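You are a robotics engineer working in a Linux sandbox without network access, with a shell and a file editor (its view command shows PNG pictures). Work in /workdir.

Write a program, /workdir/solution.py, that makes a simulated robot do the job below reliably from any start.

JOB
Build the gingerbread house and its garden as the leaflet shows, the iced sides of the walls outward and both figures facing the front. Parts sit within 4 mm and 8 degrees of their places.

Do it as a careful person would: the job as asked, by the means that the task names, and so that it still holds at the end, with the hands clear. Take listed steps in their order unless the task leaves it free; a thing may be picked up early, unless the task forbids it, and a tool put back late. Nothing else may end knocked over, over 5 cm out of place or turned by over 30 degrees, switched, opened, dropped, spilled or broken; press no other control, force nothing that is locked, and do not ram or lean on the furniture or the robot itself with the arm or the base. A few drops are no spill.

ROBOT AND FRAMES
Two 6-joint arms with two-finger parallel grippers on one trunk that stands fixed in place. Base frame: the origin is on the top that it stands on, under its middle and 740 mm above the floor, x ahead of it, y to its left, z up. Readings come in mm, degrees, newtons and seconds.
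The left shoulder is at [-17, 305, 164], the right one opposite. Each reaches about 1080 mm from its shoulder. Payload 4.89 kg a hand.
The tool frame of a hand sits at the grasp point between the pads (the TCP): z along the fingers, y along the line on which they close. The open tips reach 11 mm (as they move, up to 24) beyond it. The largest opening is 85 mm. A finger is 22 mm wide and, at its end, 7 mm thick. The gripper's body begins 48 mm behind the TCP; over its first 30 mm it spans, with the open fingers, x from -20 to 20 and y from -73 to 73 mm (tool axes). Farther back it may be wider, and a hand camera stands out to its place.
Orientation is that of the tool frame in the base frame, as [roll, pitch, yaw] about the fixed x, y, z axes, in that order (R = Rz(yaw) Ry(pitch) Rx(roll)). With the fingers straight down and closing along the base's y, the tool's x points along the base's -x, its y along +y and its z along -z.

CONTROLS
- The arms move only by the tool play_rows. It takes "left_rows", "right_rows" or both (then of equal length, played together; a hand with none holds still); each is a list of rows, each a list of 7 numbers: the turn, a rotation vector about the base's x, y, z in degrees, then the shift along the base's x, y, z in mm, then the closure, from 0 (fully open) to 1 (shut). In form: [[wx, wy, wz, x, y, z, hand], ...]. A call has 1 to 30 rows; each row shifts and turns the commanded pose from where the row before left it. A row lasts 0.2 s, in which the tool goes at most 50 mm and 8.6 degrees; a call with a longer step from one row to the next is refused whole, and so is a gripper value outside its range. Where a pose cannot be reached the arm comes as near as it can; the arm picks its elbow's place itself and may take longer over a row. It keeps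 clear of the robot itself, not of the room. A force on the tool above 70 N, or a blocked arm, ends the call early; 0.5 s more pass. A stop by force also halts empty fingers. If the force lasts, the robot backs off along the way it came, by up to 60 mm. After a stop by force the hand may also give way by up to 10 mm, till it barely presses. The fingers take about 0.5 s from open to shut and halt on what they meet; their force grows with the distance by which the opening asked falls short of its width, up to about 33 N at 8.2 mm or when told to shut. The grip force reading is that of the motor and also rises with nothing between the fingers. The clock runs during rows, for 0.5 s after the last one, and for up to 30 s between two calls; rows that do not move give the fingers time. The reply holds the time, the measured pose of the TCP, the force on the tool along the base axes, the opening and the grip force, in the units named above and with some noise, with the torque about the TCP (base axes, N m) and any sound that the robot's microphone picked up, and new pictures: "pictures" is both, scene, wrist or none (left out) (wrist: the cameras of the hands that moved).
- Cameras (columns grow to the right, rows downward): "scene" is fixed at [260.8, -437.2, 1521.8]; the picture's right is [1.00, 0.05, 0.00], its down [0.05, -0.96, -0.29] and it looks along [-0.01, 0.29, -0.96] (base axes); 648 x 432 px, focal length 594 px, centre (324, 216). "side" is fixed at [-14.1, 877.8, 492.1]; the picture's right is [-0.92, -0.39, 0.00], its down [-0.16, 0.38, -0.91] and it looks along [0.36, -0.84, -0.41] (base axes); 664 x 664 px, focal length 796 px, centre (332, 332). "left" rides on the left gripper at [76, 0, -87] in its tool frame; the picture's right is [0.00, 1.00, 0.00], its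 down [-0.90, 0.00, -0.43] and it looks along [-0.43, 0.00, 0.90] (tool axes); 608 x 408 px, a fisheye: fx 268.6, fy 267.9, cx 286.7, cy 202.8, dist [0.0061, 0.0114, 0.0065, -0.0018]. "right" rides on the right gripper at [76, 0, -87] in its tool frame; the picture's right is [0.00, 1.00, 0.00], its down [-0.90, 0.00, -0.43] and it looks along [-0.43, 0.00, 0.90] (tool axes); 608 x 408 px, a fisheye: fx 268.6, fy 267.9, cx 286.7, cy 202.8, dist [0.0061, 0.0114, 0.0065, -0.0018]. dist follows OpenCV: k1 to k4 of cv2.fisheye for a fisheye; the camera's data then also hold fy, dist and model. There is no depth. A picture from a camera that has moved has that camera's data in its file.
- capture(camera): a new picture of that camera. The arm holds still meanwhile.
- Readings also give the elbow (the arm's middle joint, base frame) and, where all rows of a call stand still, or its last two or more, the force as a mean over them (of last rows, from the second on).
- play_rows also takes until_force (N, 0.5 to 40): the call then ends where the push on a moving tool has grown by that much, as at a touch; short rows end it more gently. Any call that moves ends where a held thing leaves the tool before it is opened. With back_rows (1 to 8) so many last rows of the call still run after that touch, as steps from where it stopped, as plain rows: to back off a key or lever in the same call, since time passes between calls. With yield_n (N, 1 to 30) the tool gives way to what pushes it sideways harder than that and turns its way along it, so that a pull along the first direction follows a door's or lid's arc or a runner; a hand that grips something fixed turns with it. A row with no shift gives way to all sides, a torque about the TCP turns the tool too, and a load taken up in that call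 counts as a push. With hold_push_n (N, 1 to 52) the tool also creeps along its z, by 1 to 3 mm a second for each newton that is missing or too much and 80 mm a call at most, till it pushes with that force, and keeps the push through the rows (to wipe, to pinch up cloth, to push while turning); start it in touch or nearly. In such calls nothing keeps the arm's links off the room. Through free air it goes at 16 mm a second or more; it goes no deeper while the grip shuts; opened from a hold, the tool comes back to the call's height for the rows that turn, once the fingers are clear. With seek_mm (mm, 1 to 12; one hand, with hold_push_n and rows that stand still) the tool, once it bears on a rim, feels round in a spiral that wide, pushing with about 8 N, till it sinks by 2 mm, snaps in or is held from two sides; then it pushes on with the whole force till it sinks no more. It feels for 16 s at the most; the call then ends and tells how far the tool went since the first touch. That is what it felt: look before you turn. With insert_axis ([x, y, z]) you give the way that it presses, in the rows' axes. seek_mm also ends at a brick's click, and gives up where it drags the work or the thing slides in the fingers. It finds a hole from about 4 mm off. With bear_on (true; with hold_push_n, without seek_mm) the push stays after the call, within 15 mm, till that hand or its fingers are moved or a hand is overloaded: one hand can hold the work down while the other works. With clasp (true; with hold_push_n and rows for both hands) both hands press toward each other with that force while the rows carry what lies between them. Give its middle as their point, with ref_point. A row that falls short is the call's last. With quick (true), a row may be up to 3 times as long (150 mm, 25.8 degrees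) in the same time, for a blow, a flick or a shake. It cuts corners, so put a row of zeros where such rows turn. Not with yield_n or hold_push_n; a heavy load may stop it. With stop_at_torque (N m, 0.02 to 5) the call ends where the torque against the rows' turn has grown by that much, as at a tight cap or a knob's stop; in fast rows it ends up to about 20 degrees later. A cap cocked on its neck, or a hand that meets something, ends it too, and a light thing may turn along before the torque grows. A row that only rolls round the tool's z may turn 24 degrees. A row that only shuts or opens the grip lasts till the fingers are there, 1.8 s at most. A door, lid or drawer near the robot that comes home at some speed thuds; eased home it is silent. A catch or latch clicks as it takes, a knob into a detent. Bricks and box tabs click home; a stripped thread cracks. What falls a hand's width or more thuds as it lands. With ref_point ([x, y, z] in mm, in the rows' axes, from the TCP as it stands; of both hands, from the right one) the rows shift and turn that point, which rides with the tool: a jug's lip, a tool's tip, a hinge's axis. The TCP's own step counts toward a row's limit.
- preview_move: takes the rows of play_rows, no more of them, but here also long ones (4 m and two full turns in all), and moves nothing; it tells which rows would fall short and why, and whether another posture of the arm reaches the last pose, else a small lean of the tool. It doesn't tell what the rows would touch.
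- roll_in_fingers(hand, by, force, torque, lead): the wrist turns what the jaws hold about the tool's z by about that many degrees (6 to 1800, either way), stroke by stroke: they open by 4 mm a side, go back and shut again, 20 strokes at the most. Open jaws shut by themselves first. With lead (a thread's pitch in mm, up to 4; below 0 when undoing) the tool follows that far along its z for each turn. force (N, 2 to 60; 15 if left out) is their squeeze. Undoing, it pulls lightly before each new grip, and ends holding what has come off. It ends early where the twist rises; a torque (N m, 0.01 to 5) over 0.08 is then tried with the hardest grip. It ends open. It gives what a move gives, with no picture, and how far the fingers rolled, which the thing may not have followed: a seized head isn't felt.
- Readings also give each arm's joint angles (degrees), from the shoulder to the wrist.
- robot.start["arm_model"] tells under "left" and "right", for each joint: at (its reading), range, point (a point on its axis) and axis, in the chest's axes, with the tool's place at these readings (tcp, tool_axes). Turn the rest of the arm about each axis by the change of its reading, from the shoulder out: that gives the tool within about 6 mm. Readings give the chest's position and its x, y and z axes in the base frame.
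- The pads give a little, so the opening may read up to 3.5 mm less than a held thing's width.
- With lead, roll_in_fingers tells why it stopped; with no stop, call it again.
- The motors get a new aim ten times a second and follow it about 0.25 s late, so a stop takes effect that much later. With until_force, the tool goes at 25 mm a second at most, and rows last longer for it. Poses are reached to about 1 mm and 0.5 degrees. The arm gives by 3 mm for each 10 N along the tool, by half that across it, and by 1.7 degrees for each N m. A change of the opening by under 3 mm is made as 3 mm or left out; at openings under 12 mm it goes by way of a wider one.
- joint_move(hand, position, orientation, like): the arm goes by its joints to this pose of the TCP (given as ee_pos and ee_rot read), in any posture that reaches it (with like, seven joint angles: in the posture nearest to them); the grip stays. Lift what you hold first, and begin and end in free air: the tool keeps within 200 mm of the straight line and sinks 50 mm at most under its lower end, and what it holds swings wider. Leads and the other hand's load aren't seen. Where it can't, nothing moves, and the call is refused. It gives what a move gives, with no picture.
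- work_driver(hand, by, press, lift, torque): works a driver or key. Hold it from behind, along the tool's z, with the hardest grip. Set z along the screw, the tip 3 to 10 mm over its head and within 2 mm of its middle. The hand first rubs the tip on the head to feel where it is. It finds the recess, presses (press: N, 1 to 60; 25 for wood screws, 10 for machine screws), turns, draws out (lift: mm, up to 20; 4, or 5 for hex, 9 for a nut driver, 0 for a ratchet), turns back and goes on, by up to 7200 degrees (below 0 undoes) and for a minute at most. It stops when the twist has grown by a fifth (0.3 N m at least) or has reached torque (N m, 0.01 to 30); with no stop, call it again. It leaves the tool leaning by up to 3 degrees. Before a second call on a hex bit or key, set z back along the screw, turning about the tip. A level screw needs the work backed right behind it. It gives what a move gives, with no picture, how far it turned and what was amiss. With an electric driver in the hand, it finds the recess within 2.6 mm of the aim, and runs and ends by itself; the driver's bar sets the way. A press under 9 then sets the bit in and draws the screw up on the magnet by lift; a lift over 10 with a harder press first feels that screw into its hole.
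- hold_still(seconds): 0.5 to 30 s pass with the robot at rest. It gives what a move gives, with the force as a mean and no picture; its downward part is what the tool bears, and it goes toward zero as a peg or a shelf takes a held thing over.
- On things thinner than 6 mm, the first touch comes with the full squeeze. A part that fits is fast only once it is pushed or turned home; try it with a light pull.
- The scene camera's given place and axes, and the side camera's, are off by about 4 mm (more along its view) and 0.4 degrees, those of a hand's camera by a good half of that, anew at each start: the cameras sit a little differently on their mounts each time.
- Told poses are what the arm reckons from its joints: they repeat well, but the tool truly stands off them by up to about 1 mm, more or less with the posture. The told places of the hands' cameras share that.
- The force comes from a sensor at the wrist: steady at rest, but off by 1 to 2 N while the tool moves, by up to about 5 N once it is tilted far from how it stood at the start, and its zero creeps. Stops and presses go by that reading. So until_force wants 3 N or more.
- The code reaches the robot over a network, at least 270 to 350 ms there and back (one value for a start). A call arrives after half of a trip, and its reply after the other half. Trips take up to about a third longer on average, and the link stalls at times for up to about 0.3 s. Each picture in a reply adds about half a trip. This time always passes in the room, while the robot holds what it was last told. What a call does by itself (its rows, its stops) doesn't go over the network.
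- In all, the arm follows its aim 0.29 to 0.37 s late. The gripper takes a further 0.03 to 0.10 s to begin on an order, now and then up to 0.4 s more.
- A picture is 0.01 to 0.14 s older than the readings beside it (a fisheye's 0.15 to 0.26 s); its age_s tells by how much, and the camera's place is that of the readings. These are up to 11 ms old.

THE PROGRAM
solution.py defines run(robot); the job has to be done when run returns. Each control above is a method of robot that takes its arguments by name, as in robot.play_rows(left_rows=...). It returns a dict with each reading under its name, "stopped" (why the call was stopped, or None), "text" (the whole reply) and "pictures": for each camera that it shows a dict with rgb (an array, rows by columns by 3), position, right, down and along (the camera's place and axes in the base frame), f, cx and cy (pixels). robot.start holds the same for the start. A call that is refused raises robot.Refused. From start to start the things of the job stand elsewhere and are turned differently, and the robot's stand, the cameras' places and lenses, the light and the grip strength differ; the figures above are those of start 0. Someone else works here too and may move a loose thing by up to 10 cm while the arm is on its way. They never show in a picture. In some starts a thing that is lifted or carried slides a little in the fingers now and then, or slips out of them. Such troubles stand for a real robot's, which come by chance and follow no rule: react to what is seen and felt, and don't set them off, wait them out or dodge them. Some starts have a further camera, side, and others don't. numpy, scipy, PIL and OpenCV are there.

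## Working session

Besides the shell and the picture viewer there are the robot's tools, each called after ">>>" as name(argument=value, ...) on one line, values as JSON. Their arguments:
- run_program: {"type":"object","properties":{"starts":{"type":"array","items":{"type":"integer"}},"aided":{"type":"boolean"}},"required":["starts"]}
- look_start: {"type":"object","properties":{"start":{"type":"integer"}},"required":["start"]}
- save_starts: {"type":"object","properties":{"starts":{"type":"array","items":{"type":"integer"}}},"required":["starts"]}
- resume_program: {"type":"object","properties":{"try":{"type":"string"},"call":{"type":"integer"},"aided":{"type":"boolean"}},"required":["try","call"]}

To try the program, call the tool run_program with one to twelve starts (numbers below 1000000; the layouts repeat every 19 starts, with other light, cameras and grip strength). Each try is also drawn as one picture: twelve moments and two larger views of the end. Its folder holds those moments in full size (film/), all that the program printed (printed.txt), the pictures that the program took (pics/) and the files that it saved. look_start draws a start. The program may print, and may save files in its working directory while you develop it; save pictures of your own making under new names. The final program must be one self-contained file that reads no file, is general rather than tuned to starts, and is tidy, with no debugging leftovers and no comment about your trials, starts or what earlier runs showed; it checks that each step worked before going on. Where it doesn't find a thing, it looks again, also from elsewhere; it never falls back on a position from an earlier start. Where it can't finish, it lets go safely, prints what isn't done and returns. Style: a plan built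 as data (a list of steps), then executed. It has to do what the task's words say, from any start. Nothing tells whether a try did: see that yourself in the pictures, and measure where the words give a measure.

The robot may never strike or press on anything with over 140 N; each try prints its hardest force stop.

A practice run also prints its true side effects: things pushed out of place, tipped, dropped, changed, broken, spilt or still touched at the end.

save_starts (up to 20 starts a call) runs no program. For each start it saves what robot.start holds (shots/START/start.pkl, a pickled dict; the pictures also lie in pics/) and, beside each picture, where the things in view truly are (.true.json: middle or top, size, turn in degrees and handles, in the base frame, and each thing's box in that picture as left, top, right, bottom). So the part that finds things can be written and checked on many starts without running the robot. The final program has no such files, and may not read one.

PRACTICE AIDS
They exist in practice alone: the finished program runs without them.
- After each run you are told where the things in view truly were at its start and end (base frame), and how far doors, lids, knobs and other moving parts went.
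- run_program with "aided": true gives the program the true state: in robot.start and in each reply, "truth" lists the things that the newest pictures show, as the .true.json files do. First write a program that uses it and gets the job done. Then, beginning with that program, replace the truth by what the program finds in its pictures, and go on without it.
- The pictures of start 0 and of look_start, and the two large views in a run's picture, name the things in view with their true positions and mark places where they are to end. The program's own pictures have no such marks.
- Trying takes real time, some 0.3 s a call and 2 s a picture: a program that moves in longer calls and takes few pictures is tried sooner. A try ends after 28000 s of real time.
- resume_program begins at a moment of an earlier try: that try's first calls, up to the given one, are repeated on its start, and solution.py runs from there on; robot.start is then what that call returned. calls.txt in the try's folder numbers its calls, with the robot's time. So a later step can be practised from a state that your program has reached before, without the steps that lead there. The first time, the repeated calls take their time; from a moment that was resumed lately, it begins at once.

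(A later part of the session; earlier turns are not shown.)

View /workdir/tmp/a.png

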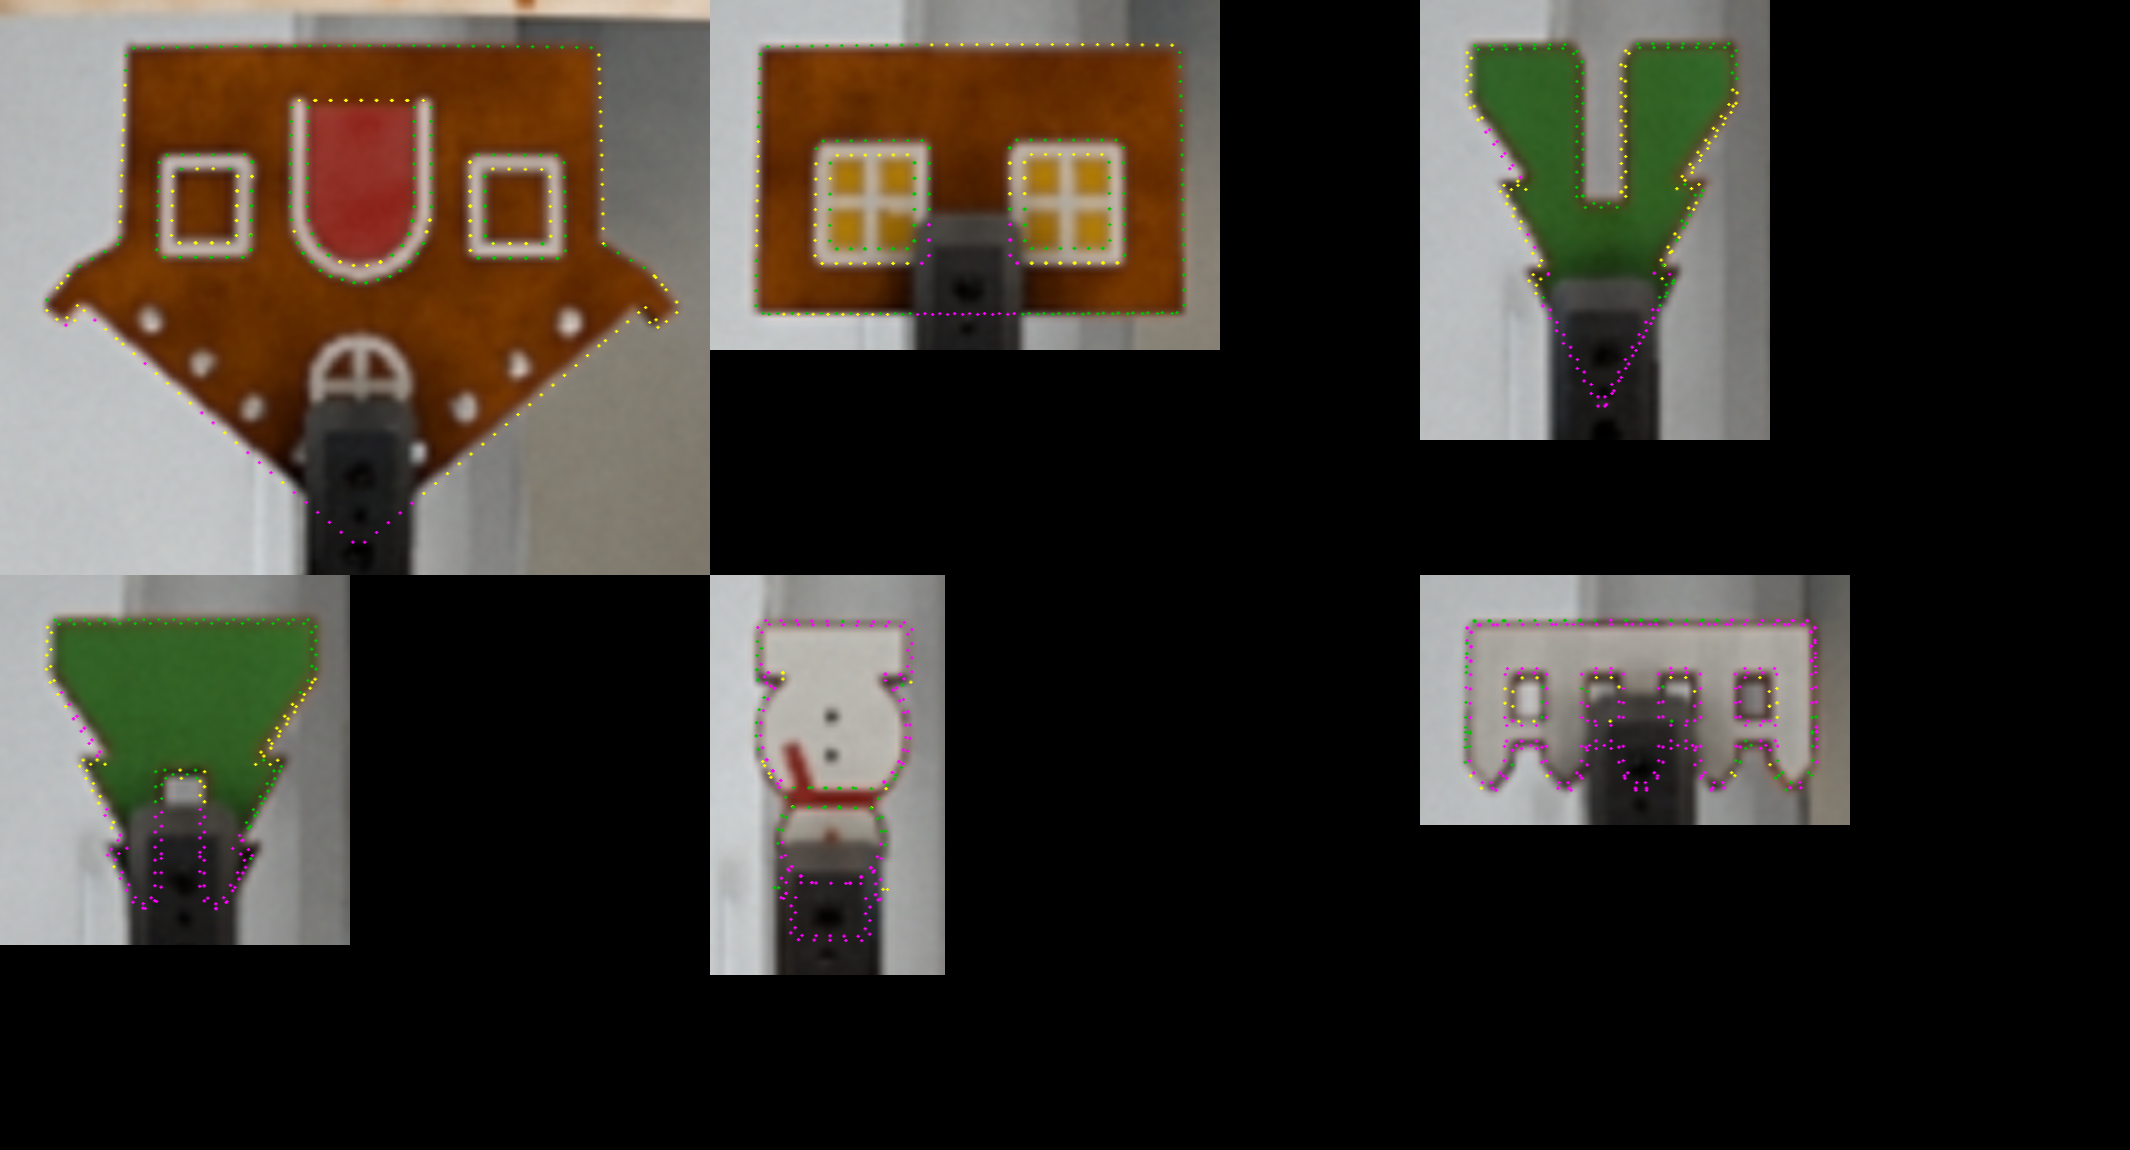

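View /workdir/tmp/b.png

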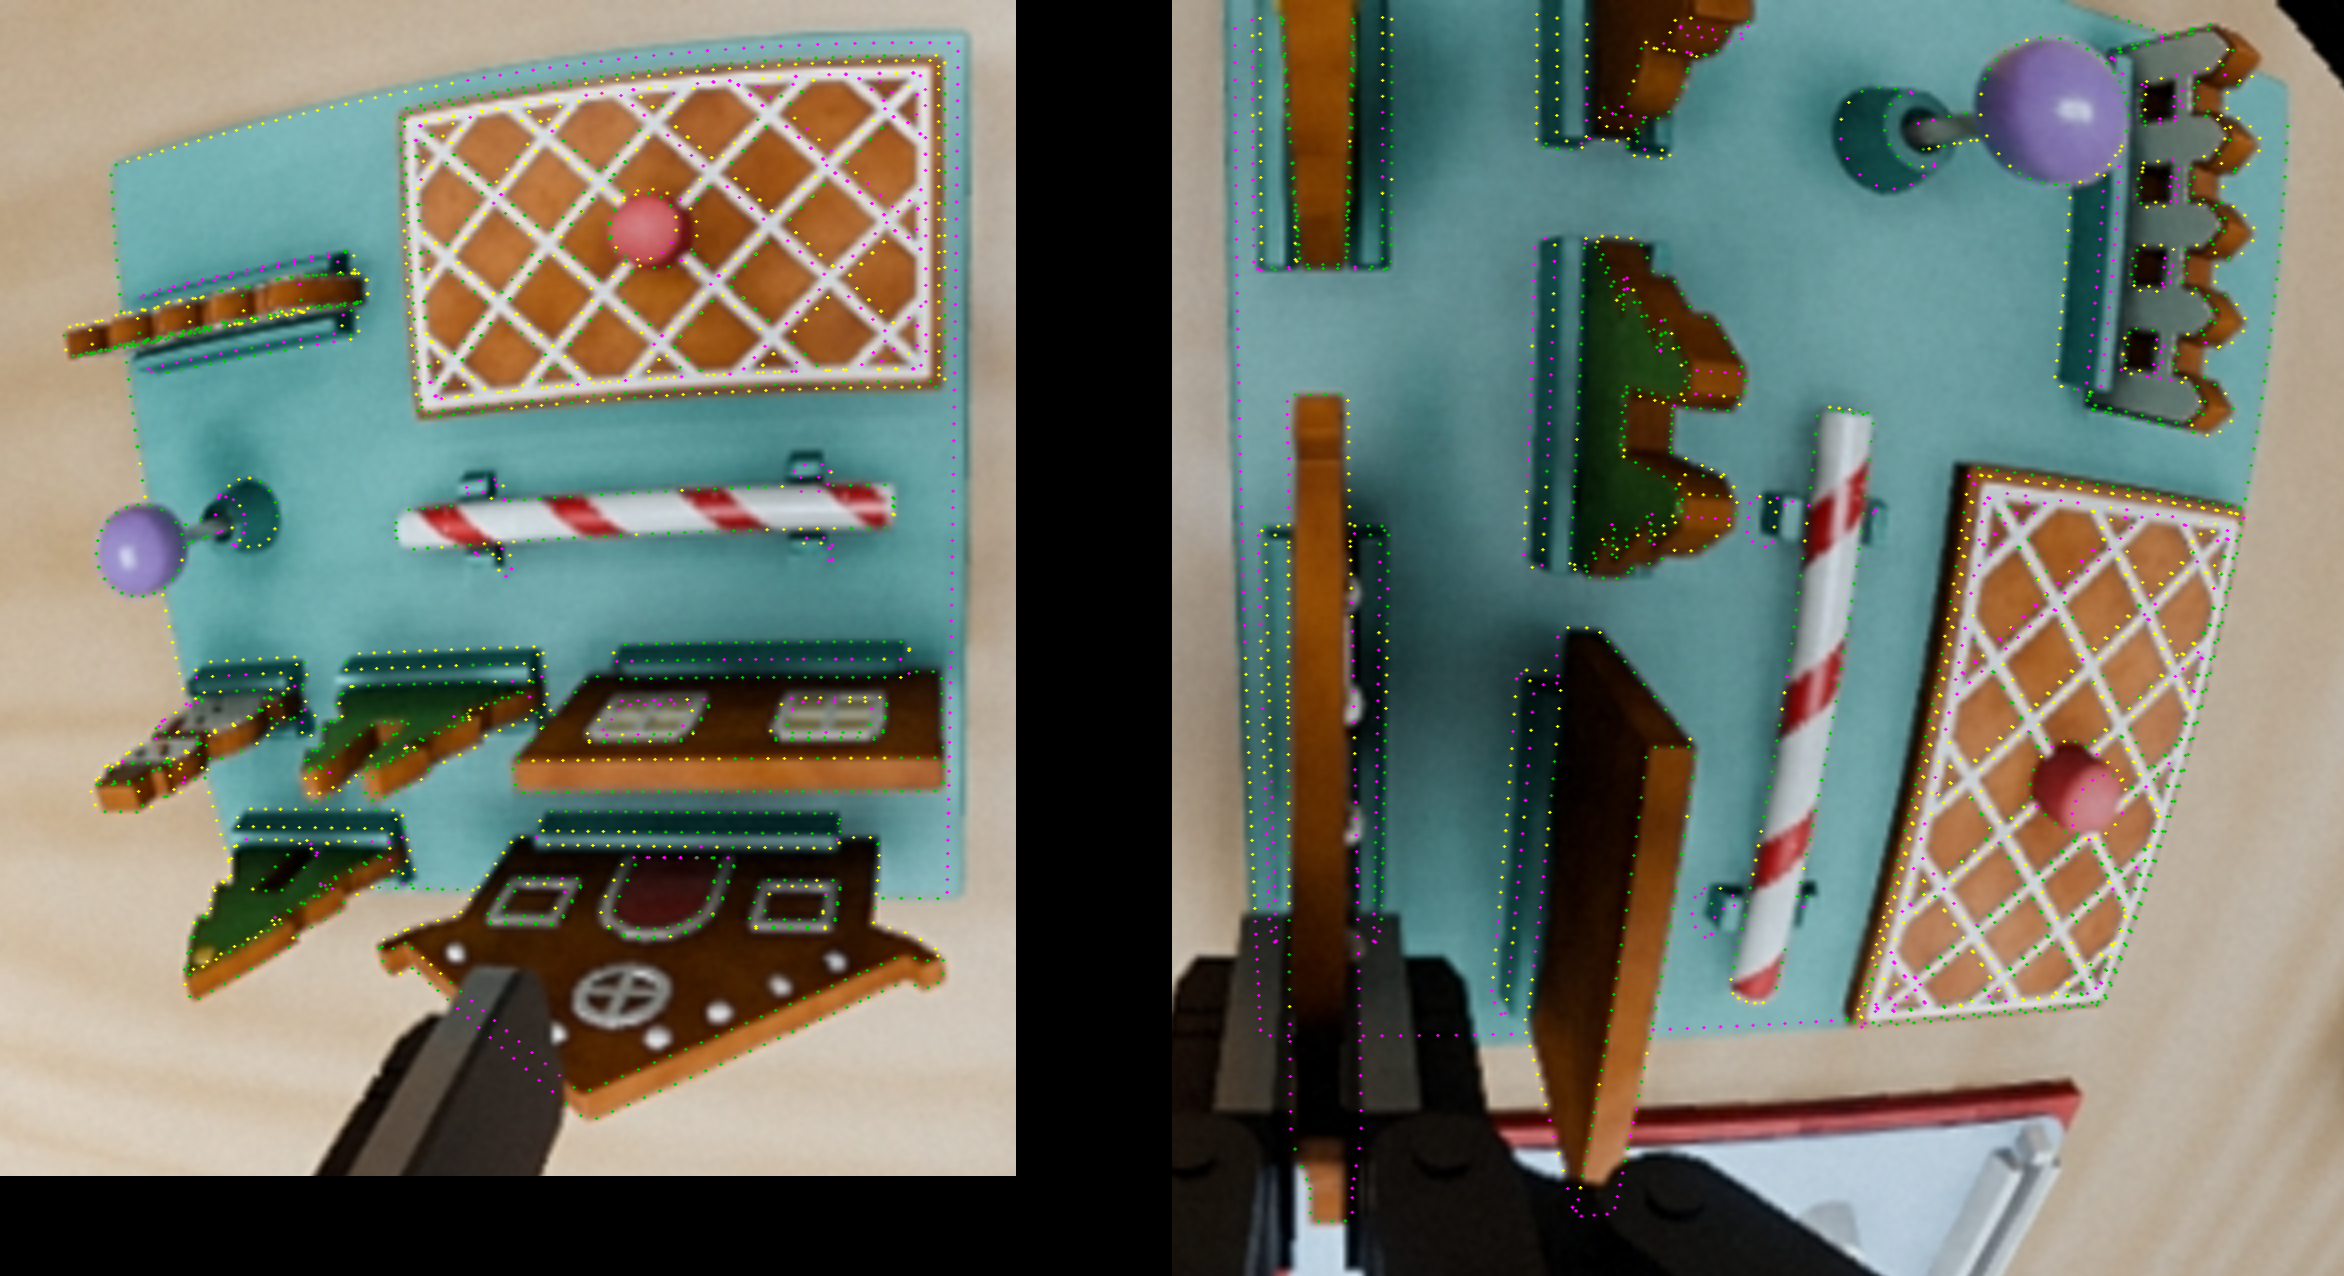

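```bash
cd /workdir; ls -la . src dev tmp runs | head -120; cat src/00_head.py src/10_solid.py
```

```text
.:
total 44
drwxr-xr-x  9 agent agent 4096 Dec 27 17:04 .
drwxr-xr-x 22 root  root  4096 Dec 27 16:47 ..
drwxr-xr-x  2 agent agent 4096 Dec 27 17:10 dev
drwxr-xr-x  2 agent agent 4096 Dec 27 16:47 pics
drwxr-xr-x  4 agent agent 4096 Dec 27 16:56 runs
drwxr-xr-x 21 agent agent 4096 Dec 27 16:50 shots
-rw-r--r--  1 agent agent 7745 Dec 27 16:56 solution.py
drwxr-xr-x  2 agent agent 4096 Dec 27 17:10 src
drwxr-xr-x  3 agent agent 4096 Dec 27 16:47 start0
drwxr-xr-x  2 agent agent 4096 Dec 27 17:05 tmp

dev:
total 60
drwxr-xr-x 2 agent agent 4096 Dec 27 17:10 .
drwxr-xr-x 9 agent agent 4096 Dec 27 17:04 ..
-rw-r--r-- 1 agent agent 3823 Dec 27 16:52 base.py
-rw-r--r-- 1 agent agent 4070 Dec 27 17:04 boardfit.py
-rw-r--r-- 1 agent agent 1159 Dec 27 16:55 calib0.py
-rw-r--r-- 1 agent agent 1295 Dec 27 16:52 explore1.py
-rw-r--r-- 1 agent agent 2729 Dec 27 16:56 explore2.py
-rw-r--r-- 1 agent agent 1193 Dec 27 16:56 kin0.py
-rw-r--r-- 1 agent agent 2528 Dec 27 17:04 lib.py
-rw-r--r-- 1 agent agent  580 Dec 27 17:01 t1.py
-rw-r--r-- 1 agent agent 1544 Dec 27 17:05 t2.py
-rw-r--r-- 1 agent agent 1697 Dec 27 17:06 t3.py
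-rw-r--r-- 1 agent agent 1163 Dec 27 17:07 t4.py
-rw-r--r-- 1 agent agent 1686 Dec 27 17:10 t5.py
-rw-r--r-- 1 agent agent  643 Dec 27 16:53 util.py

runs:
total 16
drwxr-xr-x 4 agent agent 4096 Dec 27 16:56 .
drwxr-xr-x 9 agent agent 4096 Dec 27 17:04 ..
drwxr-xr-x 4 agent agent 4096 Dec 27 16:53 002_start2
drwxr-xr-x 4 agent agent 4096 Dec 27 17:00 003_start17

src:
total 40
drwxr-xr-x 2 agent agent  4096 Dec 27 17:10 .
drwxr-xr-x 9 agent agent  4096 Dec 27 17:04 ..
-rw-r--r-- 1 agent agent  1608 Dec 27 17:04 00_head.py
-rw-r--r-- 1 agent agent  4100 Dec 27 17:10 10_solid.py
-rw-r--r-- 1 agent agent  7504 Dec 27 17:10 20_kit.py
-rw-r--r-- 1 agent agent 11586 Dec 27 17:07 30_vision.py

tmp:
total 32980
drwxr-xr-x 2 agent agent    4096 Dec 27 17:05 .
drwxr-xr-x 9 agent agent    4096 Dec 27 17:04 ..
-rw-r--r-- 1 agent agent    1091 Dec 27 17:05 PB.pkl
-rw-r--r-- 1 agent agent 1108523 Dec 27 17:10 a.png
-rw-r--r-- 1 agent agent 3078960 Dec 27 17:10 b.png
-rw-r--r-- 1 agent agent    1575 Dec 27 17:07 cal17.pkl
-rw-r--r-- 1 agent agent 2399974 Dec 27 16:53 leaf0.png
-rw-r--r-- 1 agent agent 2309595 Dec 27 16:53 leaf1.png
-rw-r--r-- 1 agent agent 2261306 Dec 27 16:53 leaf2.png
-rw-r--r-- 1 agent agent 2922317 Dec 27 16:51 sc0.png
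-rw-r--r-- 1 agent agent 2896851 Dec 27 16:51 sc12.png
-rw-r--r-- 1 agent agent  467799 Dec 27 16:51 sc18.png
-rw-r--r-- 1 agent agent 2784642 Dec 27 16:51 sc6.png
-rw-r--r-- 1 agent agent 4492827 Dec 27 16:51 si0.png
-rw-r--r-- 1 agent agent 4194805 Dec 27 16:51 si12.png
-rw-r--r-- 1 agent agent  693583 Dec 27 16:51 si18.png
-rw-r--r-- 1 agent agent 4116942 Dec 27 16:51 si6.png
import itertools
import math
from dataclasses import dataclass

import cv2
import numpy as np
from scipy.spatial import ConvexHull
from scipy.spatial.transform import Rotation

# ----------------------------------------------------------------------------
# Poses (4 x 4 matrices, mm and degrees)
# ----------------------------------------------------------------------------


def pose(x=0.0, y=0.0, z=0.0, roll=0.0, pitch=0.0, yaw=0.0):
    T = np.eye(4)
    T[:3, :3] = Rotation.from_euler("xyz", [roll, pitch, yaw], degrees=True).as_matrix()
    T[:3, 3] = x, y, z
    return T


def twisted(twist):
    """The pose of a shift and a rotation vector."""
    T = np.eye(4)
    T[:3, :3] = Rotation.from_rotvec(twist[3:], degrees=True).as_matrix()
    T[:3, 3] = twist[:3]
    return T


def twist_of(T):
    return np.r_[T[:3, 3], Rotation.from_matrix(T[:3, :3]).as_rotvec(degrees=True)]


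def inv(T):
    out = np.eye(4)
    out[:3, :3] = T[:3, :3].T
    out[:3, 3] = -T[:3, :3].T @ T[:3, 3]
    return out


def apply(T, points):
    return np.asarray(points, float) @ T[:3, :3].T + T[:3, 3]


def shifted(T, shift):
    out = T.copy()
    out[:3, 3] += shift
    return out


def norm(v):
    return np.linalg.norm(v, axis=-1)


def unit(v):
    v = np.asarray(v, float)
    return v / np.maximum(norm(v), 1e-9)[..., None]


def gap(A, B):
    """Distance and angle between two poses."""
    twist = twist_of(inv(A) @ B)
    return norm(twist[:3]), norm(twist[3:])


def heading(T):
    return math.degrees(math.atan2(T[1, 0], T[0, 0]))


UP = np.array([0.0, 0.0, 1.0])
FINGERS_DOWN = pose(pitch=180)


# ----------------------------------------------------------------------------
# Shapes, made of coloured convex solids
# ----------------------------------------------------------------------------

WOOD = (222, 195, 165)
TEAL = (95, 178, 170)
BISCUIT = (185, 110, 35)
SNOW = (203, 214, 230)
ICING = (238, 235, 232)
RED = (205, 75, 80)
GREEN = (70, 135, 45)
YELLOW = (235, 190, 60)
ORANGE = (240, 155, 55)
PURPLE = (170, 140, 220)
BLACK = (45, 43, 43)
ROOM = (150, 155, 160)


class Solid:
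    def __init__(self, points, colour, hard=True):
        self.points, self.colour, self.hard = np.asarray(points, float), colour, hard
        hull = ConvexHull(self.points)
        self.planes, face = np.unique(hull.equations.round(4) + 0.0, axis=0, return_inverse=True)
        face = face.ravel()
        self.edges = np.array([
            [*np.delete(hull.simplices[i], k), face[i], face[j]]
            for i, around in enumerate(hull.neighbors) for k, j in enumerate(around)
            if i < j and face[i] != face[j]])
        self.low, self.high = self.points.min(0), self.points.max(0)


class Shape:
    def __init__(self, solids):
        self.solids = solids
        self.ends = np.concatenate([s.points[s.edges[:, :2]] for s in solids])
        self.sides = np.concatenate([s.planes[s.edges[:, 2:], :3] for s in solids])
        self.lows = np.array([s.low for s in solids])
        self.highs = np.array([s.high for s in solids])
        self.low, self.high = self.lows.min(0), self.highs.max(0)
        self.middle = (self.low + self.high) / 2

    def cast(self, origin, rays):
        """Depth, face normal and colour where each ray first meets the shape."""
        depth = np.full(len(rays), np.inf)
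        normal, colour = np.zeros((len(rays), 3)), np.zeros((len(rays), 3))
        origin = np.broadcast_to(origin, rays.shape)
        slope = 1 / np.where(np.abs(rays) < 1e-9, 1e-9, rays)

        def crossing(index, low, high):
            a, b = (low - origin[index]) * slope[index], (high - origin[index]) * slope[index]
            near, far = np.minimum(a, b).T, np.maximum(a, b).T
            leave = np.minimum(np.minimum(far[0], far[1]), far[2])
            return index[(np.maximum(np.maximum(near[0], near[1]), near[2]) <= leave) & (leave > 0)]

        inside = crossing(np.arange(len(rays)), self.low, self.high)
        for solid in self.solids if len(inside) else ():
            index = crossing(inside, solid.low, solid.high)
            if not len(index):
                continue
            rate = rays[index] @ solid.planes[:, :3].T
            rate[np.abs(rate) < 1e-9] = 1e-9
            t = -(origin[index] @ solid.planes[:, :3].T + solid.planes[:, 3]) / rate
            entries = np.where(rate < 0, t, -np.inf)
            enter = entries.max(1)
            hit = (enter < np.where(rate > 0, t, np.inf).min(1)) & (enter > 0) & (enter < depth[index])
            depth[index[hit]] = enter[hit]
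            normal[index[hit]] = solid.planes[entries.argmax(1)[hit], :3]
            colour[index[hit]] = solid.colour
        return depth, normal, colour


def block(xs, ys, zs, colour):
    return Solid(list(itertools.product(xs, ys, zs)), colour)


def slab(outline, ys, colour, hard=True):
    """An outline in x and z, drawn out along y."""
    return Solid([(x, y, z) for x, z in outline for y in ys], colour, hard)


def layer(outline, zs, colour, hard=True):
    """An outline in x and y, drawn out along z."""
    return Solid([(x, y, z) for x, y in outline for z in zs], colour, hard)


def lathe(profile, colour, at=np.eye(4), sides=16):
    """A profile of (radius, z) pairs, turned about z."""
    turn = np.arange(sides) * 2 * np.pi / sides
    return Solid(apply(at, [(r * np.cos(a), r * np.sin(a), z) for r, z in profile for a in turn]), colour)


def arc(x, y, radius, first, last, count=7):
    return [(x + radius * np.cos(a), y + radius * np.sin(a)) for a in np.radians(np.linspace(first, last, count))]


def mirrored(outline):
    return [(-x, z) for x, z in outline]


def symmetric(outline):
    return list(outline) + mirrored(outline)
```

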